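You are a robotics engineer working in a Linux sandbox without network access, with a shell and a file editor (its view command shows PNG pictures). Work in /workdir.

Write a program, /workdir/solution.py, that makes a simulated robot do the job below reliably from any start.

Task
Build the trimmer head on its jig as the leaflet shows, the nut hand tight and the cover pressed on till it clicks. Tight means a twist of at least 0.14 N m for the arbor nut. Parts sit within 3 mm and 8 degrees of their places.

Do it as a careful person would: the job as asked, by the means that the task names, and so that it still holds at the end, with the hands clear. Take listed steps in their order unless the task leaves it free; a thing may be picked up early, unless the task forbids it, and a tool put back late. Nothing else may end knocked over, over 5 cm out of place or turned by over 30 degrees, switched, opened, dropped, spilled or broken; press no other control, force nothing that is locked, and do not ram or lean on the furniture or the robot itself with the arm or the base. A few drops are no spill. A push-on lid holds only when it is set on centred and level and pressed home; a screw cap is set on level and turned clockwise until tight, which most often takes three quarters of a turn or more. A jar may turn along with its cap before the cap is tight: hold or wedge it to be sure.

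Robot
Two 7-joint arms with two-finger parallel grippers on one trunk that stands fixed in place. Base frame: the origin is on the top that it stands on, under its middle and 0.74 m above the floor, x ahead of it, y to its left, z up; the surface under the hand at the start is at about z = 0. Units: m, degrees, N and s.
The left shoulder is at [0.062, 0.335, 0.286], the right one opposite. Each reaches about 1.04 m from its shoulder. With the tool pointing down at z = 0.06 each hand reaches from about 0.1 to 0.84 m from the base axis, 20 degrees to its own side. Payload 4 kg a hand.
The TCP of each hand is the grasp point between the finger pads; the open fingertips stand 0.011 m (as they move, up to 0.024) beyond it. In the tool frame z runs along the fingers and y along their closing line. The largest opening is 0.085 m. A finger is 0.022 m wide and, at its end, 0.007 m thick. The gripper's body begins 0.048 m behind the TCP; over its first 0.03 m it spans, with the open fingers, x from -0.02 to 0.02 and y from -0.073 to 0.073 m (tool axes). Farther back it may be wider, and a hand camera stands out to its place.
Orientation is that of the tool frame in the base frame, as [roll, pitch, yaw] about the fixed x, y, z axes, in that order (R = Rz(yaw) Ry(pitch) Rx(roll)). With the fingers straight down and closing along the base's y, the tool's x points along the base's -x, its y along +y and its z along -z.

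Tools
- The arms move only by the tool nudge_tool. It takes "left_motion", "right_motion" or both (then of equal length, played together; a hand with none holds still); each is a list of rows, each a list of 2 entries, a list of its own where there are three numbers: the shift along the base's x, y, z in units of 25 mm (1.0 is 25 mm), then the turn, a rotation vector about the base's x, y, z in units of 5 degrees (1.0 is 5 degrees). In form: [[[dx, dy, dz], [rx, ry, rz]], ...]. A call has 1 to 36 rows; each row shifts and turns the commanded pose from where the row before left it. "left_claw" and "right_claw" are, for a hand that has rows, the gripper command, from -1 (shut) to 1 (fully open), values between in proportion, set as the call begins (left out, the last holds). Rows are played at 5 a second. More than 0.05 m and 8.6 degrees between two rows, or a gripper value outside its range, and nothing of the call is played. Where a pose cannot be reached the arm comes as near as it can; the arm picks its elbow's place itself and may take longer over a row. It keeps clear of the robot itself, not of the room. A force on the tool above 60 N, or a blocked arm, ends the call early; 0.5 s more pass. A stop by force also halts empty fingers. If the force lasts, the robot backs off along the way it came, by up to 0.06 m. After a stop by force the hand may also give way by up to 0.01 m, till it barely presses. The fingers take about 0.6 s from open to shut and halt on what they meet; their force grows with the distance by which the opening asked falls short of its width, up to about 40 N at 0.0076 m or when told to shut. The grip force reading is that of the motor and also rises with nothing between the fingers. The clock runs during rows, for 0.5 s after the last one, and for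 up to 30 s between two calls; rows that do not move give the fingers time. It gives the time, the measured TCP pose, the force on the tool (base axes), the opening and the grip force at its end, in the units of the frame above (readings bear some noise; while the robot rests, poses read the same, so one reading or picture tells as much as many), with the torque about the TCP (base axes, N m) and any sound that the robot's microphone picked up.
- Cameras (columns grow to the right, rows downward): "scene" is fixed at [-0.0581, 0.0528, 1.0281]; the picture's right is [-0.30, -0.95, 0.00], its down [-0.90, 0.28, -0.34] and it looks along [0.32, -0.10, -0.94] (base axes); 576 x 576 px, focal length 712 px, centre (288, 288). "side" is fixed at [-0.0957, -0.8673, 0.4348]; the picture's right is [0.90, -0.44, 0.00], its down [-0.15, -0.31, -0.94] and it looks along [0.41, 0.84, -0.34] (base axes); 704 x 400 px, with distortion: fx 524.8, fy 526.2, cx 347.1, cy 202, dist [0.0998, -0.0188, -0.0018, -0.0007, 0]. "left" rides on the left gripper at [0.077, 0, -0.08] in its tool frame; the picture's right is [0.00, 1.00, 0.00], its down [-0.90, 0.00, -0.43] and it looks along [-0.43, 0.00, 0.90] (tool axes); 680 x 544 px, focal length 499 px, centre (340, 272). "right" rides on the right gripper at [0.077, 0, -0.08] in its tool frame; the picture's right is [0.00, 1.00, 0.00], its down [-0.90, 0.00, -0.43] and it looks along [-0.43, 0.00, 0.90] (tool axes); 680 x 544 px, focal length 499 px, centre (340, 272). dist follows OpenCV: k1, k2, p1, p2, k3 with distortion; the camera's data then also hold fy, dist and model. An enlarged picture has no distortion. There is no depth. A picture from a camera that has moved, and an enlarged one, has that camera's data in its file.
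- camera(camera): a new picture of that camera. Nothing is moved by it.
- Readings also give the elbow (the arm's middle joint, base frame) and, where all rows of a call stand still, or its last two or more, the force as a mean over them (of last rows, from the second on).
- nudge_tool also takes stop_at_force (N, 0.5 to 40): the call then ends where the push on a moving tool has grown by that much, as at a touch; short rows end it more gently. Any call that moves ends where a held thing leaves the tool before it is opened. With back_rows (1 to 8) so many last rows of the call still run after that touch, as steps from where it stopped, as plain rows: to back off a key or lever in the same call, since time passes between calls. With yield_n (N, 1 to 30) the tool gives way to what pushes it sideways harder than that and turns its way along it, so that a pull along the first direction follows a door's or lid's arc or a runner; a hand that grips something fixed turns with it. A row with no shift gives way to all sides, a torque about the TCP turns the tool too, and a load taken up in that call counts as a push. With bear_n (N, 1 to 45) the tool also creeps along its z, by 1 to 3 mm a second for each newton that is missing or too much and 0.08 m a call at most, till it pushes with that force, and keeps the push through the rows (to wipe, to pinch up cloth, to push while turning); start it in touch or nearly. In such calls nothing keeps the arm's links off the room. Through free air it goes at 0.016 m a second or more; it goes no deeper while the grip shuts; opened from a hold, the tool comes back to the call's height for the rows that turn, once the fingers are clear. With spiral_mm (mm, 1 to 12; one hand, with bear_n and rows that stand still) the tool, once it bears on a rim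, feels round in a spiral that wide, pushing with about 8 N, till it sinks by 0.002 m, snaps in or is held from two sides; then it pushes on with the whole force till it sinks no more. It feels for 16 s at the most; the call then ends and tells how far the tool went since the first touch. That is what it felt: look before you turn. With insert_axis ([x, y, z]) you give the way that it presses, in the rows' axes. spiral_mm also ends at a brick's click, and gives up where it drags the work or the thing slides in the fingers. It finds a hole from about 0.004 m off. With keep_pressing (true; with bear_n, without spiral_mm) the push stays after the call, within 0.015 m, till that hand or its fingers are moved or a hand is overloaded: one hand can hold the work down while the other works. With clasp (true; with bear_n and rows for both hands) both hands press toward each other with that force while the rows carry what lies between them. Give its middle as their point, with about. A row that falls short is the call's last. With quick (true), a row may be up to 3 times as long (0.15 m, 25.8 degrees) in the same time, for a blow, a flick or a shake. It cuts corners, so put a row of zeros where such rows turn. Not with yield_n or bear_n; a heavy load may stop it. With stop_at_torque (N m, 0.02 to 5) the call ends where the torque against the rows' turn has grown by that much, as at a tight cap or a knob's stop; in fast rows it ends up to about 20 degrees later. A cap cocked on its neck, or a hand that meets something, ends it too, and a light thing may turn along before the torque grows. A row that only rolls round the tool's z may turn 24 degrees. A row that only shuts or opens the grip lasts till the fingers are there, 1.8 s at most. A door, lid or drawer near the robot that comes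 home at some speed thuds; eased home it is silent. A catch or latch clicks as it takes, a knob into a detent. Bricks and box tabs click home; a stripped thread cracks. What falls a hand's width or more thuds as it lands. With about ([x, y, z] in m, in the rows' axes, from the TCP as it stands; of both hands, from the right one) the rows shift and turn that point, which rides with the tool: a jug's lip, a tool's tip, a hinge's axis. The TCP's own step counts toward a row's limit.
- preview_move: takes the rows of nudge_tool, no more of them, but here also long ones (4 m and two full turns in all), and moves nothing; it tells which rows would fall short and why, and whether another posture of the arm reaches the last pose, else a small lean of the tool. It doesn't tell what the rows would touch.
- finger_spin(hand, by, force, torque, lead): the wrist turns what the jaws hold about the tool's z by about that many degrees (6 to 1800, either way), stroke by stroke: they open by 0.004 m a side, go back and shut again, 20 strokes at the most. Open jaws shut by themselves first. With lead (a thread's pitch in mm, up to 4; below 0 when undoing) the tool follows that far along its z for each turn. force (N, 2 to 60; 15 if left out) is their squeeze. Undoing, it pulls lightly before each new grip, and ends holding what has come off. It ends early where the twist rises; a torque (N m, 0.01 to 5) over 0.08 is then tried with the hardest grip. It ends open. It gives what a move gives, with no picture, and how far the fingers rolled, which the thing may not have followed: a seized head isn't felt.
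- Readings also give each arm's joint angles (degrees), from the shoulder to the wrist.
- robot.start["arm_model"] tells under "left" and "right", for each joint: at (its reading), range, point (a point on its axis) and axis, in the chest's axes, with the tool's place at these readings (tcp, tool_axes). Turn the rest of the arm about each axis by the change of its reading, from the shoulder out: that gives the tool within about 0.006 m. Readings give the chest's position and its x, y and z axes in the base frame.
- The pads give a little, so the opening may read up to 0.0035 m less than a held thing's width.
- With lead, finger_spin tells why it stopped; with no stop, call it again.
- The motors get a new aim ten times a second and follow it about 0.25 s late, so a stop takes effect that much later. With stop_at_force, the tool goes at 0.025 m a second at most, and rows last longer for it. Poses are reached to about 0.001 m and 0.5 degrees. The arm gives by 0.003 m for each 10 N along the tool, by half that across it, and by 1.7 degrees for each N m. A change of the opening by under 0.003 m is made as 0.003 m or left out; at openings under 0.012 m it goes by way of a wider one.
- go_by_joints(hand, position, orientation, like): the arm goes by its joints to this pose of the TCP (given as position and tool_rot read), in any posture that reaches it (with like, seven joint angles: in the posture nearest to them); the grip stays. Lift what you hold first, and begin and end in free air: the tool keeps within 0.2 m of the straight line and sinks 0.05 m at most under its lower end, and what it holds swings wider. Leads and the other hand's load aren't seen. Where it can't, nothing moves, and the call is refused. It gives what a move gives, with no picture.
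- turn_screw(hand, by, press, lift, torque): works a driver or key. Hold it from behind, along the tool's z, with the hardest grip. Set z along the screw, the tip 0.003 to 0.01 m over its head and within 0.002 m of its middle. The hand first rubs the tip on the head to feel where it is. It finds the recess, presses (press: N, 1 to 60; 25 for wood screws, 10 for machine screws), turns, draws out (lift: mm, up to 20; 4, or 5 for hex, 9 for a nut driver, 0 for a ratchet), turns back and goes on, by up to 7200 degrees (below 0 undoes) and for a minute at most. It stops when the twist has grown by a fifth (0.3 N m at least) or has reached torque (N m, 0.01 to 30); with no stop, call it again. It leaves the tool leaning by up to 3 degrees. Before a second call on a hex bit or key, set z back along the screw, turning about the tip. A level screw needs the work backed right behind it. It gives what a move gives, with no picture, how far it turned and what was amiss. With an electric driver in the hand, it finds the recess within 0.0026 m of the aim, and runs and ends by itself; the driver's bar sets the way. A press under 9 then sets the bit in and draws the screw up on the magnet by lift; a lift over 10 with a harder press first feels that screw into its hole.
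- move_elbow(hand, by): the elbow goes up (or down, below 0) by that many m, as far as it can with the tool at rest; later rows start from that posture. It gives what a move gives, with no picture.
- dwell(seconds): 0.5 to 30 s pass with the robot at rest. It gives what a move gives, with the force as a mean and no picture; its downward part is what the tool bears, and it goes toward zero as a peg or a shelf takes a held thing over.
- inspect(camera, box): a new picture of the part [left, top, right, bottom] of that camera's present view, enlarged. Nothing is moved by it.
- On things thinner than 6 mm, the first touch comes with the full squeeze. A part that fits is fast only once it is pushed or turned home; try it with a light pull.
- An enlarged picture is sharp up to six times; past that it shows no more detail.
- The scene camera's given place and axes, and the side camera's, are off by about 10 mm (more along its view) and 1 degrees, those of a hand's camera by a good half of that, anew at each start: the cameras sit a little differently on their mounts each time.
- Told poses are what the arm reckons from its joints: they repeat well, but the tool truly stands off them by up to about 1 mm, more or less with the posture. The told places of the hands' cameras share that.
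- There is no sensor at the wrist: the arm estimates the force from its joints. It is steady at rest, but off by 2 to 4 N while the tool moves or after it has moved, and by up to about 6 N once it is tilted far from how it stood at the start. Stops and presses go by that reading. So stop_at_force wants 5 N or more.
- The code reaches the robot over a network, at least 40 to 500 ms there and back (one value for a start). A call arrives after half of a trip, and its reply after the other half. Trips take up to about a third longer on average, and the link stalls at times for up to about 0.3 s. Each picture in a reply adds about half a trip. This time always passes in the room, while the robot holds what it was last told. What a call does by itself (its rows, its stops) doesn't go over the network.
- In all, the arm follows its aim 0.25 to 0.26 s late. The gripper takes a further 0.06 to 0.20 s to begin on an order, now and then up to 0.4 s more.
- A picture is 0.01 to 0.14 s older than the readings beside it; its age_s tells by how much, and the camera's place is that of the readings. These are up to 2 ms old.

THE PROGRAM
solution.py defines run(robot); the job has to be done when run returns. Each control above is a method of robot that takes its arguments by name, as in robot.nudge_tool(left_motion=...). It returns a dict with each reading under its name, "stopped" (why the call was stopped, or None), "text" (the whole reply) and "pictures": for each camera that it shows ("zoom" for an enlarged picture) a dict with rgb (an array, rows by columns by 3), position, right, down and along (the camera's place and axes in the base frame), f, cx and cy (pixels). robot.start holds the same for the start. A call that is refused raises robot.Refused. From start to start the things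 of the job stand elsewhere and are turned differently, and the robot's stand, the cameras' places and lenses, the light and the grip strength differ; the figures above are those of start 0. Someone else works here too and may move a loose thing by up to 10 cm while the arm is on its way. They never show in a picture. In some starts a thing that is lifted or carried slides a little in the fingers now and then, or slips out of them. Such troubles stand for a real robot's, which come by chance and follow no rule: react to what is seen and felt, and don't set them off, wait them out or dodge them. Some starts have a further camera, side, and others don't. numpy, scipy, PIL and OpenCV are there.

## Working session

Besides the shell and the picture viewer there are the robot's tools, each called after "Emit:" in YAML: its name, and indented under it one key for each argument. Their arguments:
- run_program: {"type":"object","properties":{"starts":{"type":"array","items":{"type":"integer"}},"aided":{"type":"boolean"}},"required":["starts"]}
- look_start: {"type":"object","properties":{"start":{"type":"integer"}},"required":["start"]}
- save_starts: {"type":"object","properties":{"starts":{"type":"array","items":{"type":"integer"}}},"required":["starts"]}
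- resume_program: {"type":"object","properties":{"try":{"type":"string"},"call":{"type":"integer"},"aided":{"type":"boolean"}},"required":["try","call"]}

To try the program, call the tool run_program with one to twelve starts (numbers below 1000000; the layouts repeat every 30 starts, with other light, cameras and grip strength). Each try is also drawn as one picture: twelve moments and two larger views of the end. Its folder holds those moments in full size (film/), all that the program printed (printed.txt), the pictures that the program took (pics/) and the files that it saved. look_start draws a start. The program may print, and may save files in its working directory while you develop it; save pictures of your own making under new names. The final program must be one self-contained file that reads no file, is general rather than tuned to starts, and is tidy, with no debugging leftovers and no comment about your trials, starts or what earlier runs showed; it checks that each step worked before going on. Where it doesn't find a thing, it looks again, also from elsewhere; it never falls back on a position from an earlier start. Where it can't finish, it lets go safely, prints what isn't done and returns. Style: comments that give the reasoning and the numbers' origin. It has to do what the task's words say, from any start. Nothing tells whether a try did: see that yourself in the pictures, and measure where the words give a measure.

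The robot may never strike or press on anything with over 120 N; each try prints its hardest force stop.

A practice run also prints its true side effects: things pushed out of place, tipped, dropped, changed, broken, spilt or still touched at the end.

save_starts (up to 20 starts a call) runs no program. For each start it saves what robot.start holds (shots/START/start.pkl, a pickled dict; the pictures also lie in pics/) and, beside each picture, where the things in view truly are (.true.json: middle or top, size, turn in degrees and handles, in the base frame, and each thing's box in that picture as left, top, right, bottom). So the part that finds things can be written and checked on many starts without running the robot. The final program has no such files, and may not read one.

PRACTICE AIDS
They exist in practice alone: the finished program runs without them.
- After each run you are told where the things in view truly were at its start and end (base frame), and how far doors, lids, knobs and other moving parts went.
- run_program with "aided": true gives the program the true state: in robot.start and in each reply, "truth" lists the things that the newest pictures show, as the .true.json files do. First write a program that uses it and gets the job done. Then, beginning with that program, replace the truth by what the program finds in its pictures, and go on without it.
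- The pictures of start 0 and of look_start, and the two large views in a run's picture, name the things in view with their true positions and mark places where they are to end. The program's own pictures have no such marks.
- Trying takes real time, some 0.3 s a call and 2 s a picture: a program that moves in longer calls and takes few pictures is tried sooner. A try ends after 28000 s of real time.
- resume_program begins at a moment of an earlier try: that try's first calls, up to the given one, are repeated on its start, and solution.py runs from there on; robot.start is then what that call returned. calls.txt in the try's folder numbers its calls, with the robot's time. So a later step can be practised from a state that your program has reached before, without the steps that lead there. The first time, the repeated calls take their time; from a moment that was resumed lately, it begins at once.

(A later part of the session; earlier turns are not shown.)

```bash
cd /workdir && cat src/30_vision.py src/35_parts.py
```

```text
# ---------------------------------------------------------------------------
# Measuring: the edges of a shape are laid on the edges in a picture.
# ---------------------------------------------------------------------------

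EDGE = 0.012    # least slope of log brightness per pixel that stands out of the grain


class View:
    """A picture and the pose of its camera (x right, y down, z along the view).

    correction leads from the camera as told to the real one; inspect(box) takes an
    enlarged picture, for as long as the camera stays where it is.
    """

    def __init__(self, picture, correction=np.eye(4), inspect=None):
        self.correction, self.inspect = correction, inspect
        self.rgb = np.asarray(picture["rgb"])
        self.f = float(picture["f"])
        # The told centre counts from the picture's corner, arrays from a pixel's middle.
        self.centre = np.array([picture["cx"], picture["cy"]], float) - 0.5
        axes = np.column_stack([picture[key] for key in ("right", "down", "along")])
        self.told = frame(1000 * np.asarray(picture["position"], float),
                          Rotation.from_matrix(axes).as_matrix())
        self.pose = self.told @ correction
        self.screens = []       # (shape, pose) of things that may hide what is measured
        self._slopes = {}

    def project(self, points, pose=None):
        local = apply(inv(self.pose if pose is None else pose), points)
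        return self.centre + self.f * local[..., :2] / np.maximum(local[..., 2:], 1.0)

    def on_level(self, pixels, z):
        """Where the rays through these pixels meet the level z."""
        flat = (np.asarray(pixels, float) - self.centre) / self.f
        rays = flat @ self.pose[:3, :2].T + self.pose[:3, 2]
        return self.pose[:3, 3] + rays * (z - self.pose[2, 3]) / np.minimum(rays[..., 2:], -1e-3)

    def pixels_per_mm(self, point):
        return self.f / max(apply(inv(self.pose), point)[2], 1.0)

    def contains(self, pixels, margin=3):
        size = np.array(self.rgb.shape[1::-1])
        return np.all((pixels >= margin) & (pixels <= size - 1 - margin), axis=-1)

    def closer(self, point, half):
        """A new, enlarged view of +-half mm around a point; past six times there is no gain."""
        size = np.array(self.rgb.shape[1::-1])
        extent = size * np.clip(2 * half * self.pixels_per_mm(point) / size.min(), 1 / 6, 1)
        corner = np.clip(self.project(point) - extent / 2, 0, size - extent)
        box = [int(round(value)) for value in (*corner, *(corner + extent))]
        view = View(self.inspect(box=box)["pictures"]["zoom"], self.correction)
        view.screens = list(self.screens)
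        return view

    def within(self, pose):
        """The same view, with all poses counted from another frame."""
        view = copy.copy(self)
        view.pose = inv(pose) @ self.pose
        view.screens = [(shape, inv(pose) @ place) for shape, place in self.screens]
        return view

    def unscreened(self, points):
        shown = np.ones(len(points), bool)
        for screen, place in self.screens:
            back = inv(place)
            shown[shown] = ~screen.hides(apply(back, points[shown]), apply(back, self.pose[:3, 3]))
        return shown

    def slopes(self, blur):
        """Products of the colour gradients. Logarithms make an edge on the black
        housing count like one on the white spool, in any light."""
        if blur not in self._slopes:
            image = cv2.GaussianBlur(np.log(self.rgb.astype(np.float32) + 25), (0, 0), blur)
            gx, gy = (cv2.Sobel(image, cv2.CV_32F, *order, scale=blur / 8)
                      for order in ((1, 0), (0, 1)))
            self._slopes[blur] = np.dstack([(gx * gx - gy * gy).mean(2), 2 * (gx * gy).mean(2)])
        return self._slopes[blur]

    def strength(self, pixels, normals, blur):
        """Edge strength at pixels (n, m, 2) for edges that run across normals (n, 2)."""
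        slopes = cv2.remap(self.slopes(blur), pixels.astype(np.float32), None, cv2.INTER_LINEAR)
        nx, ny = normals.astype(np.float32).T[:, :, None]
        return np.sqrt(np.maximum(slopes[..., 0] * (nx * nx - ny * ny)
                                  + slopes[..., 1] * 2 * nx * ny, 0))

    def outline(self, shape, pose, margin=3):
        """The shape's edge points in sight: in its own frame, as pixels, and their normals."""
        points, tangents = shape.edges_from(apply(inv(pose), self.pose[:3, 3]))
        world = apply(pose, points)
        pixels = self.project(world)
        along = self.project(apply(pose, points + 0.1 * tangents)) - pixels
        keep = self.contains(pixels, margin)
        keep &= norm(along, axis=1) > 0.02 * self.pixels_per_mm(pose[:3, 3])    # not end-on
        keep[keep] = self.unscreened(world[keep])
        return points[keep], pixels[keep], unit(along[keep][:, ::-1] * [1, -1])

    def match(self, shape, pose, reach):
        """For each edge point the best picture edge within reach pixels across it.
        Gives the points, their normals, the edges' pixels and their distance (inf: none)."""
        points, pixels, normals = self.outline(shape, pose)
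        if not len(points):
            return points, normals, pixels, np.zeros(0)
        steps = np.arange(-np.ceil(reach) - 1, np.ceil(reach) + 1.1, 0.5)
        power = self.strength(pixels[:, None] + steps[:, None] * normals[:, None], normals, 1.0)
        before, here, after = power[:, :-4], power[:, 2:-2], power[:, 4:]
        peak = (here >= power[:, 1:-3]) & (here >= power[:, 3:-1]) & (here > EDGE)
        merit = peak * here / (here + 2 * EDGE) * np.exp(-(steps[2:-2] / reach) ** 2)
        best = np.arange(len(points)), merit.argmax(1)
        bend = np.maximum(2 * here[best] - before[best] - after[best], 1e-6)
        offset = steps[2:-2][best[1]] + np.clip((after[best] - before[best]) / bend / 2, -0.6, 0.6)
        return (points, normals, pixels + offset[:, None] * normals,
                np.where(merit[best] > 0, np.abs(offset), np.inf))

    def support(self, shape, pose):
        """The share of the shape's edges in sight that the picture bears out."""
        slack = max(1.0, shape.slack * self.pixels_per_mm(pose[:3, 3]))
        distance = self.match(shape, pose, 1.5 * slack)[3]
        return np.sum(distance < slack) / max(len(distance), 40)

    def merit(self, shape, pose):
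        """How strong the edges right under the outline are; it ranks fits to one picture."""
        _, pixels, normals = self.outline(shape, pose)
        power = self.strength(pixels[:, None], normals, 1.5) if len(pixels) else np.zeros(1)
        return np.mean(power / (power + 4 * EDGE))


def adjust(arrange, spread, reach):
    """Robust least squares over edge distances.

    arrange(x) lists (view, camera pose, shape, shape's pose) for the unknowns x, whose
    expected sizes are spread (0 holds one fixed). Edges are first sought within reach mm.
    """
    spread = np.asarray(spread, float)
    free = np.flatnonzero(spread)
    x = np.zeros(len(spread))
    for share in (1, 1, 0.6, 0.6, 0.35, 0.2, 0.1, 0.1):
        pairs = []
        for view, camera, shape, pose in arrange(x):
            view.pose = camera
            window = max(2.0, max(reach * share, shape.slack) * view.pixels_per_mm(pose[:3, 3]))
            points, normals, targets, distance = view.match(shape, pose, window)
            found = np.isfinite(distance)
            pairs.append((points[found], normals[found] / window, targets[found]))

        def misses(values):
            return np.concatenate([
                np.sum((view.project(apply(pose, points), camera) - targets) * normals, axis=1)
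                for (view, camera, _, pose), (points, normals, targets)
                in zip(arrange(values), pairs)])

        miss = misses(x)
        slope = np.column_stack([(misses(x + 1e-3 * np.eye(len(x))[i]) - miss) / 1e-3
                                 for i in free])
        step = np.zeros(len(free))
        for scale in (1.0, 0.5, 0.3, 0.3):
            weighted = slope.T / (1 + ((miss + slope @ step) / scale) ** 2) ** 2
            step = -np.linalg.solve(weighted @ slope + np.diag(spread[free] ** -2),
                                    weighted @ miss + x[free] / spread[free] ** 2)
        x[free] += step
    return x


def refine(views, shape, pose, spread, reach):
    """The pose that fits the views best near this one, and its support."""
    x = adjust(lambda x: [(view, view.pose, shape, varied(pose, x, shape.middle))
                          for view in views], spread, reach)
    pose = varied(pose, x, shape.middle)
    return pose, np.mean([view.support(shape, pose) for view in views])


def sweep(view, shape, poses, span, step, axes=((1, 0, 0), (0, 1, 0)), keep=3):
    """Slide each of the poses over a grid of +-span mm along two axes; gives the best few."""
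    line = np.arange(-round(span / step), round(span / step) + 1) * step
    grid = np.stack(np.meshgrid(line, line), -1).reshape(-1, 2).astype(np.float32)
    axes = np.asarray(axes, float)
    blur = max(1.0, round(1.2 * step * view.pixels_per_mm(poses[0][:3, 3])) / 2)
    found = []
    for pose in poses:
        points, pixels, normals = view.outline(shape, pose, margin=-200)
        if len(points) < 20:
            continue
        world = apply(pose, points)
        drift = np.stack([view.project(world + axis) - pixels for axis in axes], 1)
        power = view.strength(pixels[:, None].astype(np.float32)
                              + grid @ drift.astype(np.float32), normals, blur)
        score = (power / (power + 3 * EDGE)).mean(0).reshape(len(line), -1)
        peaks = np.flatnonzero(score >= cv2.dilate(score, np.ones((5, 5))))
        for i in peaks[np.argsort(-score.flat[peaks])[:keep]]:
            found.append((score.flat[i], shifted(pose, grid[i] @ axes)))
    return [pose for _, pose in sorted(found, key=lambda item: -item[0])[:keep]]


# ---------------------------------------------------------------------------
# Bulk: the room that things take up, as functions that give a point's distance.
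# ---------------------------------------------------------------------------

def drum(outer, low, high, inner=0.0):
    return lambda x, y, z: np.sqrt(beyond(np.sqrt(x * x + y * y), inner, outer) ** 2
                                   + beyond(z, low, high) ** 2)


def block(x0, x1, half_width, low, high):
    return lambda x, y, z: np.sqrt(beyond(x, x0, x1) ** 2 + beyond(y, -half_width, half_width) ** 2
                                   + beyond(z, low, high) ** 2)


def leaflet_bulk(x, y, z):
    """The board and its stand, 10 mm larger all round as the scene camera places it."""
    cos, sin, _ = toward(LEAFLET_SLOPE)
    return block(-10, 200, 220, -10, 315)(x * sin - z * cos, y, x * cos + z * sin)


def clearance(things, centres, radii):
    """The least gap between balls (centres: ..., n, 3) and things, given as (bulk, pose)."""
    least = np.full(centres.shape[:-2], np.inf)
    for bulk, pose in things:
        local = np.moveaxis(apply(inv(pose), centres), -1, 0).astype(np.float32, order="C")
        for distance in bulk:
            least = np.minimum(least, np.min(distance(*local) - radii, axis=-1))
    return least


def hand_balls(opening, width):
    """Balls that fill the hand (tool frame) while it closes from opening to width.
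    The pads' corners are balls of no size; the sizes behind them are read off pictures."""
    y, tip = opening / 2, finger_tip(width)
    finger = [(x, y + out, tip - up, 0)
              for x in (4, 11) for out in (0, 7.5) for up in (0, 9, 18, 30)]
    finger += [(7, y + 12, tip - 8, 0), (7, y + 14, tip - 20, 0), (4, y + 10, tip - 35, 9),
               (12, y + 9, tip - 45, 8), (6, y + 24, tip - 51, 9),
               (4, y / 2 + 42, -52, 13), (10, y / 2 + 11, -52, 11), (4, 58, -72, 15)]
    balls = [(a * x, b * y, z, r) for x, y, z, r in finger for a in SIDES for b in SIDES]
    balls += [(0, 18, -92, 32), (0, -18, -92, 32), (0, 0, -120, 44),        # palm
              (82, 0, -90, 30), (45, 0, -165, 45)]                          # camera, its mount
    balls += [(0, 0, z, 55) for z in (-165, -215, -265, -310)]              # wrist
    balls = np.array(balls, float)
    return balls[:, :3], balls[:, 3]


JIG_BULK = [block(-65, 65, 65, 0, 10), drum(19, 0, 45), drum(10, 0, 67)]
BOLT_BULK = [drum(6, 0, 15)]
LEAFLET_BULK = [leaflet_bulk]
TRUNK_BULK = [block(-130, 70, 45, 0, 110), block(-200, 30, 30, 0, 1000)]
ARM_BASE_BULK = [drum(50, 0, 330)]


# ---------------------------------------------------------------------------
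# The parts.
# ---------------------------------------------------------------------------

@dataclass
class Grip:
    """A pair of faces to take a part by. They span the heights low to high and +-breadth."""
    width: float
    headings: range         # of the tool's x, in the part's frame
    low: float
    high: float
    breadth: float = 0.0
    offset: float = 0.0     # of their middle from the part's axis, along the closing line
    least: float = 5.0      # so much of their height the pads must cover
    fits: bool = True       # the fingers aren't in the way when the part goes in


@dataclass(eq=False)
class Kind:
    name: str
    shape: Shape
    bulk: list
    colour: Callable        # of lightness, redness and yellowness, as given by tints()
    grips: list
    seats: list             # (y, z) of its foot in the jig's frame
    entry: float            # so far above the seat it first meets the head
    base: str               # what centres it
    period: float = 0.0     # it looks the same after this turn; 0: after any
    keyed: bool = False     # it goes in only turned as the jig, or half a turn from that
    snug: float = 0.0       # the last stretch of its way in takes force
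    press: float = 12.0     # N that it is pushed home with at the least
    lying: tuple = ()       # the turns that lay it down; such parts have two like ends

    @property
    def proof(self):
        """The support that shows it is there: clutter bears out half of a small shape's
        edges by chance, but only a third of a large one's."""
        return 0.55 if self.shape.radius < 20 else 0.42


@dataclass(eq=False)
class Part:
    kind: Kind
    pose: np.ndarray


def middle_of(part):
    return apply(part.pose, part.kind.shape.middle)


def steel(light, red, yellow):
    """Grey, and busy with highlights and shadows, which the table's stains aren't."""
    contrast = cv2.morphologyEx(light, cv2.MORPH_GRADIENT, np.ones((5, 5)))
    grey = (red > -0.26) & (red < 0.1) & (yellow > -0.4) & (yellow < 0.08)
    return grey * np.clip(2 * contrast - 0.2, 0, 1)


def brass(_, red, yellow):
    return (red > -0.1) * (red < 0.5) * np.clip(4 * (yellow - np.maximum(red, 0.1)), 0, 1)


def black(light, red, yellow):
    return (light < -0.35) & (yellow < -0.12) & (abs(red + 0.12) < 0.13)


def white(light, _, yellow):
    return (light > 0) & (yellow > -0.24) & (yellow < -0.06)


def orange(_, red, yellow):
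    return (red > 0.5) & (yellow > 0.1)


def purple(_, red, yellow):
    return (red > 0.05) & (yellow < -0.33)


def blue(_, red, yellow):
    return (red < -0.25) & (yellow < -0.3)


ALL_ROUND = range(0, 360, 15)
OFF_THE_SLOTS = [side + angle for side in (90, 270) for angle in range(-45, 46, 15)]

# The seats stack up from the post's top at 45: the housing's floor is 4 thick, its hub 8,
# its slots begin at 20 and its rim is at 36; the spool rides on the spring 4.7 above the floor.
HOUSING = Kind("housing", housing_shape(), [drum(52, 0, 36, 46.5), drum(52, 0, 4), drum(14, 0, 8)],
               black, [Grip(5, OFF_THE_SLOTS, 18, 36, breadth=6, offset=49.4)],
               [(0, 45)], entry=22, base="jig", period=180, keyed=True)
NUT = Kind("nut", nut_shape(), [drum(11, 0, 16)], steel,
           [Grip(19, range(0, 360, 60), 4, 16, breadth=5, least=4),
            Grip(21.9, range(30, 360, 60), 0, 16, fits=False)],
           [(0, 53)], entry=14, base="jig", period=60, lying=((90, 0, 0),))
EYELET = Kind("eyelet", eyelet_shape(), [block(-9, 9, 3.55, 0, 16)], brass,
              [Grip(7.1, range(0, 360, 180), 5, 16, breadth=8, least=3.5),
               Grip(18, range(90, 360, 180), 0, 16, breadth=3.3, least=2, fits=False)],
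              [(47.8, 65), (-47.8, 65)], entry=16, base="housing", period=180, keyed=True,
              lying=((90, 0, 0), (0, 90, 0)))
SPRING = Kind("spring", spring_shape(), [drum(17.2, 0, 24)], steel, [Grip(34.4, ALL_ROUND, 7, 24)],
              [(0, 49)], entry=20, base="housing", lying=((90, 0, 0),))
SPOOL = Kind("spool", spool_shape(), [drum(41.2, 0, 23), drum(12, 0, 35)], white,
             [Grip(24, ALL_ROUND, 24.5, 34)], [(0, 53.7)], entry=28, base="housing")
KNOB = Kind("knob", knob_shape(), [drum(27, 0, 3), drum(22, 0, 28)], orange,
            [Grip(44, ALL_ROUND, 5, 20)], [(0, 76.7)], entry=13, base="spool", snug=8, press=25)
COVER = Kind("cover", cover_shape(), [drum(55.6, 0, 8), drum(26, 0, 19.2)], purple,
             [Grip(51.8, ALL_ROUND, 9.5, 19)], [(0, 76)], entry=25, base="housing", snug=3)
STEPS = [HOUSING, NUT, EYELET, EYELET, SPRING, SPOOL, KNOB, COVER]      # the leaflet's order
```

```bash
cd /workdir && cat src/40_find.py src/50_arm.py
```

```text
# ---------------------------------------------------------------------------
# Finding: colour tells where to try a shape.
# ---------------------------------------------------------------------------

def tints(view):
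    """Log lightness, redness and yellowness, counted from those of the tan table top in the
    same picture, which cancels exposure and colour cast."""
    smooth = cv2.GaussianBlur(view.rgb, (0, 0), 0.8).astype(np.float32)
    r, g, b = np.log(smooth + 8).transpose(2, 0, 1)
    planes = np.array([(r + g + b) / 3, r - g, g - b])
    table = (planes[0] > 3.9) & (abs(planes[1] - 0.14) < 0.12) & (abs(planes[2] - 0.31) < 0.11)
    usual = np.median(planes[:, table], axis=1) if table.mean() > 0.05 else (4.6, 0.14, 0.3)
    return planes - np.array(usual, np.float32)[:, None, None]


def sample(view, image, points):
    return cv2.remap(image.astype(np.float32), view.project(points).astype(np.float32), None,
                     cv2.INTER_LINEAR)


def blots(view, mask, radius, level):
    """Points on a level where the mask shows a round blot of this radius, the best first."""
    x, y = np.meshgrid(np.arange(-200, 1100, 2.0), np.arange(-800, 800, 2.0))   # the arms' reach
    grid = np.dstack([x, y, np.full_like(x, level)])
    size = int(0.75 * radius + 6)
    distance = 2 * np.hypot(*np.mgrid[-size:size + 1, -size:size + 1])
    disc, ring = distance <= radius, (distance > radius + 6) & (distance <= 2 * size)
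    score = cv2.filter2D(sample(view, mask, grid), -1, disc / disc.sum() - ring / ring.sum())
    peaks = np.flatnonzero((score >= cv2.dilate(score, np.ones((size, size)))) & (score > 0.15))
    return grid.reshape(-1, 3)[peaks[np.argsort(-score.flat[peaks])[:150]]]


def resting(shape, axes, place, level=0.0):
    """The pose with these axes in which the shape rests on a level, its middle over place."""
    x, y = np.asarray(place[:2]) - (axes @ shape.middle)[:2]
    return frame((x, y, level - np.min(shape.hull @ axes[2])), axes)


def stances(kind, place, level=0.0, fallen=False):
    """Poses of a part that stands, or has fallen over, at a place."""
    if fallen:
        return [resting(kind.shape, turn([0, 0, yaw]) @ turn(vector), place, level)
                for vector in kind.lying for yaw in range(0, 180, 10)]
    return [upright(*place[:2], level, yaw) for yaw in np.arange(0, kind.period or 1, 6)]


def best_fit(view, shape, poses, span, spread, keep=3):
    """The best pose within span mm of any of these, and its support."""
    step = max(span / 12, 0.4)
    fits = [refine([view], shape, pose, spread, 2 * step)
            for pose in sweep(view, shape, poses, span, step, keep=keep)]
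    return max(fits, key=lambda fit: view.merit(shape, fit[0]), default=(poses[0], 0.0))


def at_rest(view, kind, point):
    """How far a part at rest may be from a guess. It can only slide and turn, but a camera's
    height over it is off by about a hundredth of their distance."""
    return [3, 3, norm(view.pose[:3, 3] - point) / 100, 0, 0, 10 if kind.period else 0]


def find_jig(view):
    for point in blots(view, blue(*tints(view)), 68, 10)[:3]:
        poses = [upright(*point[:2], 0, yaw) for yaw in range(0, 360, 6)]
        pose, support = best_fit(view, JIG, poses, 24, [5, 5, 0, 0, 0, 4], keep=8)
        if support > 0.45:      # at this distance the arbor's fine edges are lost
            return pose
    return None


def find_leaflet(view, jig):
    """The leaflet faces the jig's front from somewhere behind it. Its printed frames look
    like its edges, so the fit must also be filled with paper."""
    poses = [jig @ upright(240, 0, 0, yaw) for yaw in range(-24, 25, 3)]
    paper = white(*tints(view))
    board = [[on_leaflet(across, up) for across in range(-205, 206, 10)]
             for up in range(5, 300, 10)]
    fits = [refine([view], LEAFLET, pose, [9, 9, 0, 0, 0, 3], 6)
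            for pose in sweep(view, LEAFLET, poses, 200, 4, keep=12)]
    return max(fits, key=lambda fit: fit[1] + 2 * sample(view, paper, apply(fit[0], board)).mean(),
               default=(None, 0))[0]


def identify(view, kind, point, level):
    """How a part of this kind would rest near a point, and the support for that."""
    span, spread = max(10, kind.shape.radius / 2), at_rest(view, kind, point)
    pose, support = best_fit(view, kind.shape, stances(kind, point, level), span, spread)
    if span > 15 and kind.period:       # so coarse a sweep finds the place but not the turn
        pose, support = best_fit(view, kind.shape, stances(kind, pose[:2, 3], pose[2, 3]), 5, spread)
    if kind.lying and support < 0.8:
        other, rival = best_fit(view, kind.shape, stances(kind, point, level, fallen=True),
                                span, spread)
        if rival - 0.08 > support:      # more poses were tried, so chance favours it
            pose, support = other, rival - 0.08
    return resting(kind.shape, pose[:3, :3], apply(pose, kind.shape.middle), level), support


def find_hold(view, kind, hold):
    """The pose of a held part in a view within the tool's frame, and its support. Between the
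    pads it can slide and swing about their closing line. One view hardly shows a move along the
    line of sight, so of fits that are about as good, the least changed one counts."""
    shape, swing = kind.shape, 0 if kind is SPRING else 1   # its turns fit at any tilt
    spread = [0.7, 0.7, 1, swing, 3 * swing, 2 if kind.period else 0]
    swung = [varied(hold, np.array([0, 0, slid, 0, angle, 0]), shape.middle)
             for angle in range(-28 * swing, 28 * swing + 1, 4) for slid in range(0, 13, 2)]
    fits = [refine([view], shape, guess, spread, 1.2)
            for guess in [hold, *sweep(view, shape, swung, 4, 0.5, keep=6)]]

    def merit(fit):
        shift = np.abs(apply(fit[0], shape.middle) - apply(hold, shape.middle))
        return (view.merit(shape, fit[0]) - shift @ [0.015, 0.015, 0.005]
                - 0.003 * norm(turn_between(hold, fit[0])))
    return max(fits, key=merit)


class Bench:
    """What is known to stand where."""

    def __init__(self, shoulders):
        self.robot_bulk = [(TRUNK_BULK, frame())]
        self.robot_bulk += [(ARM_BASE_BULK, upright(*shoulder[:2])) for shoulder in shoulders]
        self.jig = self.leaflet = None
        self.loose, self.fitted = [], []
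        self.table = []     # places where something stood, so that there is table between them

    def fixtures(self):
        things = self.robot_bulk + [(part.kind.bulk, part.pose) for part in self.fitted]
        if self.jig is not None:
            things.append((JIG_BULK, self.jig))
            things += [(BOLT_BULK, self.jig @ upright(54 * a, 54 * b)) for a in SIDES for b in SIDES]
        if self.leaflet is not None:
            # A wall may stand anywhere behind both the leaflet and the arms' bases.
            marks = [*apply(self.leaflet, LEAFLET_CORNERS),
                     *(pose[:3, 3] + 70 * self.jig[:3, 0] for _, pose in self.robot_bulk)]
            wall = apply(inv(self.jig), marks)[:, 0].max() + 30
            things += [(LEAFLET_BULK, self.leaflet), ([block(wall, 2000, 2000, 0, 2000)], self.jig)]
        return things

    def obstacles(self, but=None):
        return self.fixtures() + [(part.kind.bulk, part.pose)
                                  for part in self.loose if part is not but]

    def still_to_fit(self, kind):
        return STEPS[len(self.fitted):].count(kind)

    def free_seats(self, kind):
        seats = [self.jig @ upright(0, y, z) for y, z in kind.seats]
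        return [seat for seat in seats if not any(
            part.kind is kind and apart(part.pose, seat) < 10 for part in self.fitted)]

    def in_sight(self, view, points):
        """Which points nothing hides; this also rules out the leaflet's pictures of parts."""
        return (self.unhidden(view.pose[:3, 3], points) & view.unscreened(points)
                & view.contains(view.project(points)))

    def unhidden(self, eye, points):
        rays = (eye - points) * np.minimum(1, 400 / norm(eye - points, axis=1))[:, None]
        on_rays = points[:, None] + np.linspace(0, 1, 100)[:, None] * rays[:, None]
        return clearance(self.fixtures(), on_rays, 0) > 1

    def screens(self, but=None):
        things = [(part.kind.shape, part.pose) for part in self.fitted if part is not but]
        return things if but is JIG else things + [(JIG, self.jig)]

    def sighting(self, view, kind, point, level, expected):
        """Try a shape at a point; gives by how much its support suffices, and the part. Half
        hidden things can mimic others, so what isn't expected there is looked at closely."""
        half = 1.5 * kind.shape.radius + 10
        if view.pixels_per_mm(point) < 1:   # a hint will do: a hand looks again before it grips
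            pose, support = identify(view.closer(point, half), kind, point, level)
            return support - kind.proof + 0.08, Part(kind, pose)
        pose, support = identify(view, kind, point, level)
        if kind.proof - 0.12 < support < (kind.proof if expected else np.inf):
            point = apply(pose, kind.shape.middle)
            pose, support = identify(view.closer(point, half), kind, point, level)
        return support - kind.proof - (0 if expected else 0.12), Part(kind, pose)

    def scan(self, view, kinds, level=0.0):
        """Note the parts of these kinds that rest on a level in the view, and give them. Each is
        sought where it was last seen, then wherever its colour shows."""
        view.screens += self.screens()
        found = []

        def missing(kind):
            return self.still_to_fit(kind) - sum(part.kind is kind for part in found)

        def vacant(point):
            return clearance(self.fixtures(), point[None], 0) > 2 and all(
                norm(middle_of(part) - point) > part.kind.shape.radius + 3 for part in found)

        def accept(sightings):
            for surplus, part in sorted(sightings, key=lambda sighting: -sighting[0]):
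                if surplus > 0 and missing(part.kind) and vacant(middle_of(part)):
                    found.append(part)

        accept([self.sighting(view, part.kind, middle_of(part), level, expected=True)
                for part in self.loose if self.in_sight(view, middle_of(part)[None])])
        planes, sightings = tints(view), []
        for kind in filter(missing, kinds):
            shape, wanted = kind.shape, missing(kind)
            points = blots(view, kind.colour(*planes), shape.radius, level + shape.height / 2)
            points = filter(vacant, points[self.in_sight(view, points + shape.middle)])
            for point in itertools.islice(points, wanted + 3):
                sightings.append(self.sighting(view, kind, point, level, expected=False))
                wanted -= sightings[-1][0] > 0.2
                if not wanted:
                    break
        accept(sightings)
        self.note(found)
        return found

    def forget(self, kind):
        self.loose = [part for part in self.loose if part.kind is not kind]

    def note(self, found):
        """New sightings replace the nearest earlier ones of their kind."""
        earlier = self.loose
        for part in found:
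            same = [other for other in earlier if other.kind is part.kind]
            count = len(same) + sum(other.kind is part.kind for other in found)
            if same:
                nearest = min(same, key=lambda other: apart(other.pose, part.pose))
                if count > self.still_to_fit(part.kind) or apart(nearest.pose, part.pose) < 25:
                    earlier.remove(nearest)
        self.loose = earlier + found


# ---------------------------------------------------------------------------
# One arm with its gripper and camera.
# ---------------------------------------------------------------------------

OPEN = 85.0
WRIST = 309.5                       # from the TCP back to the wrist joint (arm_model)
UPPER_ARM, FOREARM = 421.0, 314.0   # arm_model
DOWN = np.diag([1.0, -1.0, -1.0])


class Setback(Exception):
    """A step didn't work; the text says what was seen or felt."""


def tool_pose(point, heading, lean=0.0):
    """Fingers down, the camera on the side of heading; lean tips the fingers toward it."""
    return frame(point, turn([0, 0, heading]) @ turn([0, -lean, 0]) @ DOWN)


def backed(pose, by):
    return shifted(pose, -by * pose[:3, 2])


def swing_and_heading(pose):
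    """A tool pose as a heading and then a swing (rotation vector) off the vertical."""
    swing = unit(np.cross([0, 0, -1.0], pose[:3, 2])) * (180 - tilt_of(pose))
    return swing, bearing(turn(-swing) @ pose[:3, 0])


class Arm:
    def __init__(self, robot, name):
        self.robot, self.name = robot, name
        start = robot.start
        self.shoulder = 1000 * (np.array(start["chest position"])
                                + start["arm_model"][name]["point"][1])
        self.heard = ""                 # sounds since this was last emptied
        self.take(start)
        self.mount = inv(self.pose) @ View(start["pictures"][name]).told
        self.correction = np.eye(4)

    def take(self, reply):
        def reading(key):
            return np.array(reply[f"{self.name}_{key}"], float)

        self.reply = reply
        self.pose = frame(1000 * reading("position"),
                          Rotation.from_euler("xyz", reading("tool_rot"), True).as_matrix())
        self.opening = 1000 * reading("grip_width")
        self.force = reading("contact_force")
        self.heard += str(reply.get("heard") or "")

    def strain(self, pose):
        """How awkward a tool pose is: 0 if easy, 10 to 30 near a limit, inf if out of reach."""
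        wrist = pose[:3, 3] - WRIST * pose[:3, 2]
        span, twist = norm(wrist - self.shoulder), abs(self.twist(pose))
        if not 252 < span < 724 or twist > 160:     # the elbow bends by 2 to 145 degrees
            return np.inf
        along = (wrist - self.shoulder) / span
        foot = (span ** 2 + UPPER_ARM ** 2 - FOREARM ** 2) / (2 * span)
        elbow = (self.shoulder + foot * along
                 + np.sqrt(UPPER_ARM ** 2 - foot ** 2) * unit([0, 0, 1] - along[2] * along))
        if unit(wrist - elbow) @ pose[:3, 2] < np.cos(np.radians(112)):     # the wrist: by 117
            return np.inf
        return beyond(span, 340, 670) / 4 + beyond(twist, 0, 100) / 6 + twist / 100

    def outward(self, pose):
        """The heading at which the last joint is near the middle of its range."""
        return bearing(pose[:3, 3] - WRIST * pose[:3, 2] - self.shoulder)

    def twist(self, pose):
        return wrap(swing_and_heading(pose)[1] - self.outward(pose))

    def route(self, poses, step=45.0, angle=8.0):
        """The way from the tool through these poses, cut into rows. The hand turns the way
        round that keeps the last joint off its ends."""
        way = [self.pose]
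        for goal in poses:
            start = way[-1]
            (swing0, heading0), (swing1, _) = swing_and_heading(start), swing_and_heading(goal)
            spin = (self.twist(goal) - self.twist(start)
                    + wrap(self.outward(goal) - self.outward(start)))
            shift = goal[:3, 3] - start[:3, 3]
            count = 1 + int(max(norm(shift) / step, (abs(spin) + norm(swing1 - swing0)) / angle))
            for share in np.arange(1, count + 1) / count:
                axes = (turn(swing0 + share * (swing1 - swing0))
                        @ turn([0, 0, heading0 + share * spin]) @ DOWN)
                way.append(frame(start[:3, 3] + share * shift, axes))
        return way

    def rows(self, way):
        return {f"{self.name}_motion": [[((b[:3, 3] - a[:3, 3]) / 25).tolist(),
                                         (turn_between(a, b) / 5).tolist()]
                                        for a, b in zip(way, way[1:])]}

    def can_follow(self, poses):
        step = 60.0
        while len(way := self.route(poses, step, step / 3)) > 37:
            step *= 1.3
        try:
            return "fall short" not in self.robot.preview_move(**self.rows(way))["text"]
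        except self.robot.Refused:
            return False

    def play(self, way, **options):
        """Play a way, 36 rows a call. True if it was neither stopped nor out of reach."""
        for first in range(0, len(way) - 1, 36):
            leg = way[first:first + 37]
            self.take(self.robot.nudge_tool(**self.rows(leg), **options))
            if self.reply["stopped"] or "out of reach" in self.reply["text"]:
                return False
        return True

    def move(self, *poses, step=45.0, **options):
        if not self.play(self.route(poses, step), **options):
            raise Setback(f"the {self.name} arm didn't get there: "
                          f"{self.reply['stopped'] or 'out of reach'}")

    def settle(self, pose, within):
        """Aims are taken in whole millimetres, so go again where the first comes out badly."""
        for _ in range(3):
            if (np.abs(pose[:3, 3] - self.pose[:3, 3]).max() > within
                    or norm(turn_between(pose, self.pose)) > 0.7):
                self.move(pose, step=10)

    def feel(self, pose, force, step):
        """Go toward a pose in short rows; True if something stopped the tool on the way."""
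        return not self.play(self.route([pose], step), stop_at_force=force)

    def stay(self, rows, **options):
        return self.play([self.pose] * (rows + 1), **options)

    def claw(self, opening):
        return {f"{self.name}_claw": float(np.clip(2 * opening / OPEN - 1, -1, 1))}

    def set_jaws(self, opening):
        self.stay(4, **self.claw(opening))      # up to 0.6 s to begin and 0.6 s to travel

    def view_of(self, picture):
        view = View(picture, self.correction, partial(self.robot.inspect, camera=self.name))
        view.pose = self.pose @ self.mount @ self.correction
        view.screens = [(fingers_shape(self.opening), self.pose)]
        return view

    def look(self):
        return self.view_of(self.robot.camera(camera=self.name)["pictures"][self.name])

    def look_at(self, point, half):
        """An enlargement of +-half mm around a point. To aim it takes the lens's data only."""
        return self.view_of(self.robot.start["pictures"][self.name]).closer(point, half)
```

```bash
cd /workdir && cat src/60_plan.py
```

```text
# ---------------------------------------------------------------------------
# Planning grasps and ways.
# ---------------------------------------------------------------------------

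STAND_OFF = 90.0    # from this far back along the fingers the camera sees a part's neighbours
MOST_LEAN = 62.0    # beyond this the palm comes near the table
TABLE = ([lambda x, y, z: z], frame())


@dataclass
class Grasp:
    cost: float
    arm: Arm
    part: Part
    grip: Grip
    opening: float
    hold: np.ndarray    # the part's pose in the tool's frame
    fits: bool          # it can be fitted as it is held
    stands: bool        # it can be stood on the table as it is held

    def tool_for(self, pose):
        return pose @ inv(self.hold)


def best_bite(part, grip, heading, lean, others):
    """How deep, how far off their middle and how wide open the pads best take a part from
    one direction: (cost, the tool's pose in the part's frame, opening, fits, stands)."""
    axes = tool_pose((0, 0, 0), heading, lean)[:3, :3]
    height = grip.high - grip.low
    depth, shift = (a.ravel() for a in np.meshgrid(height / 2 - np.arange(0, height, 1.0),
                                                   [0, -3, 3, -6, 6, -9, 9] if lean else [0]))
    origins = ([0, 0, grip.low + height / 2] + grip.offset * axes[:, 1]
               + np.outer(depth - finger_tip(grip.width), axes[:, 2]) + np.outer(shift, axes[:, 0]))
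    face = np.array([aside * toward(heading) + [0, 0, up]
                     for aside in np.linspace(-grip.breadth, grip.breadth, 5)
                     for up in np.linspace(-0.48 * height, 0.48 * height, 20)]) @ axes
    covered = height * np.mean((abs(face[:, 0] - shift[:, None]) < 10.5)
                               & (face[:, 2] < depth[:, None]), axis=1)
    origins, shift, covered = (a[covered >= grip.least] for a in (origins, shift, covered))
    fits, bites = grip.fits and lean == 0, []
    for gap in (8, 4) if len(origins) else ():
        centres, radii = hand_balls(grip.width + 2 * gap, grip.width)
        local = origins[:, None] + centres @ axes.T
        world = apply(part.pose, local)
        room = clearance(others, world, radii)
        free = (room > 1.4) & (clearance([TABLE, (part.kind.bulk, part.pose)], world, radii) > 0.9)
        stands = (clearance([TABLE], local, radii) > 0.5) & (abs(lean) < MOST_LEAN)
        cost = (2 * beyond(covered, min(height, 12), 99) + abs(shift) / 2 + (8 - gap)
                + 4 * beyond(room, 7, np.inf) + (0 if fits else np.where(stands, 100, 300)))
        if free.any():
            i = np.where(free, cost, np.inf).argmin()
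            bites.append((cost[i], frame(origins[i], axes), grip.width + 2 * gap, fits, stands[i]))
    return min(bites, key=lambda bite: bite[0], default=None)


def grasps(bench, arms, part):
    """All ways to take a part that are in reach and touch nothing else, the best first."""
    kind, others, found = part.kind, bench.obstacles(but=part), []
    end_for_end = frame(2 * kind.shape.middle, turn([0, 180, 0]))
    ends = [np.eye(4), end_for_end] if kind.lying and tilt_of(part.pose) > 40 else [np.eye(4)]
    for end, grip, lean in itertools.product(ends, kind.grips, range(-90, 91, 15)):
        seen_as = Part(kind, part.pose @ end)
        for heading in grip.headings:
            direction = seen_as.pose @ tool_pose((0, 0, 0), heading, lean)
            tilt, slope = 180 - tilt_of(direction), abs(direction[2, 1])
            bite = tilt < MOST_LEAN and slope < 0.5 and best_bite(seen_as, grip, heading, lean, others)
            if not bite:
                continue
            cost, tool, opening, fits, stands = bite
            eye = (seen_as.pose @ tool @ arms[0].mount)[:3, 3]
            cost += 0 if bench.unhidden(eye, middle_of(part)[None]) else 15
            for arm in arms:
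                strain = max(arm.strain(backed(seen_as.pose @ tool, by)) for by in (0, STAND_OFF))
                if np.isfinite(strain):
                    found.append(Grasp(cost + strain + tilt / 3 + 40 * slope, arm, seen_as, grip,
                                       opening, inv(tool), fits, stands))
    return found


def load_balls(grasp):
    """The hand's balls together with the outline of the part that it holds."""
    centres, radii = hand_balls(grasp.grip.width, grasp.grip.width)
    hull = apply(grasp.hold, grasp.part.kind.shape.hull[::3])
    return np.vstack([centres, hull]), np.append(radii, np.zeros(len(hull)))


def room_along(things, poses, balls):
    return clearance(things, np.array([apply(pose, balls[0]) for pose in poses]), balls[1])


def at_height(pose, z):
    return raised(pose, max(0.0, z - pose[2, 3]))


def clear_ways(bench, arm, goal, balls, low_first=False):
    """Ways to a pose on which the balls pass everything by 12 mm, the lowest first: the less
    a part is lifted, the less harm is done if it slips."""
    things, start = bench.obstacles() + [TABLE], arm.pose
    rooms, ways = room_along(things, [start, goal], balls), []
    if rooms[1] < 3:
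        return
    if low_first:
        back = unit((start[:3, 3] - goal[:3, 3]) * [1, 1, 0])
        for short in range(50, int(min(apart(start, goal), 220)), 25):
            beside = shifted(goal, short * back)
            ways.append([raised(beside, start[2, 3] - goal[2, 3]), beside, goal])
    else:
        ways.append([goal])
    top = max(start[2, 3], goal[2, 3])
    for z in (top, top + 40, max(top, 220), max(top, 330)):
        ways.append([at_height(start, z), at_height(goal, z), goal])
    for z in (max(top, 160), max(top, 330)):    # by way of the open room before the trunk
        via = tool_pose((380, 0, z), arm.outward(upright(380, 0)))
        ways.append([at_height(start, z), via, at_height(goal, z), goal])
        ways.append([via, goal])
    for way in ways:
        poses = arm.route(way, step=15)
        # Near the ends there is only as much room as the ends have.
        margins = [min(12, *(room - 1 + norm((pose - end)[:3, 3]) / 10
                             for room, end in zip(rooms, (start, goal)))) for pose in poses]
        if np.all(room_along(things, poses, balls) >= margins):
            yield way


def parking_spots(bench, grasp):
    """Poses on open table in which the held part can be set down, the best first."""
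    kind, arm = grasp.part.kind, grasp.arm
    held = arm.pose @ grasp.hold
    table = cv2.convexHull(np.array(bench.table, np.float32))
    (x0, y0), (x1, y1) = table.min(0)[0], table.max(0)[0]
    things, balls, spots = bench.obstacles(), hand_balls(grasp.opening, grasp.grip.width), []
    axes = np.eye(3) if grasp.stands else level_axes(kind, held)
    for x, y in itertools.product(np.arange(x0, x1, 30.0), np.arange(y0, y1, 30.0)):
        room = clearance(things, np.array([[x, y, 10], [x, y, 60]]), kind.shape.radius)
        strain = arm.strain(tool_pose((x, y, 40), arm.outward(upright(x, y))))
        if room < 15 or strain > 20 or cv2.pointPolygonTest(table, (x, y), True) < 0:
            continue
        for yaw in range(0, 360, 30):
            pose = resting(kind.shape, turn([0, 0, yaw]) @ axes, (x, y))
            tool = grasp.tool_for(pose)
            cost = (strain + beyond(room, 50, np.inf) + apart(pose, held) / 20
                    + max(arm.strain(tool), arm.strain(backed(tool, STAND_OFF)))
                    + norm(turn_between(arm.pose, tool)) / 15)
            if np.isfinite(cost):
                spots.append((cost, pose))
    for _, pose in sorted(spots, key=lambda spot: spot[0]):
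        tool = grasp.tool_for(pose)
        if room_along(things, [backed(tool, by) for by in (0, 30, 60)], balls).min() > 12:
            yield pose


def level_axes(kind, pose):
    """The nearest axes in which a part lies flat on a table."""
    if tilt_of(pose) < 45 or not kind.lying:
        return np.eye(3)
    side = bearing(pose[2])
    if kind.period:     # a face must be at the bottom
        faces = [bearing(turn(vector)[2]) + n * kind.period for vector in kind.lying for n in range(6)]
        side = min(faces, key=lambda face: abs(wrap(face - side)))
    return turn(90 * toward(side - 90))
```

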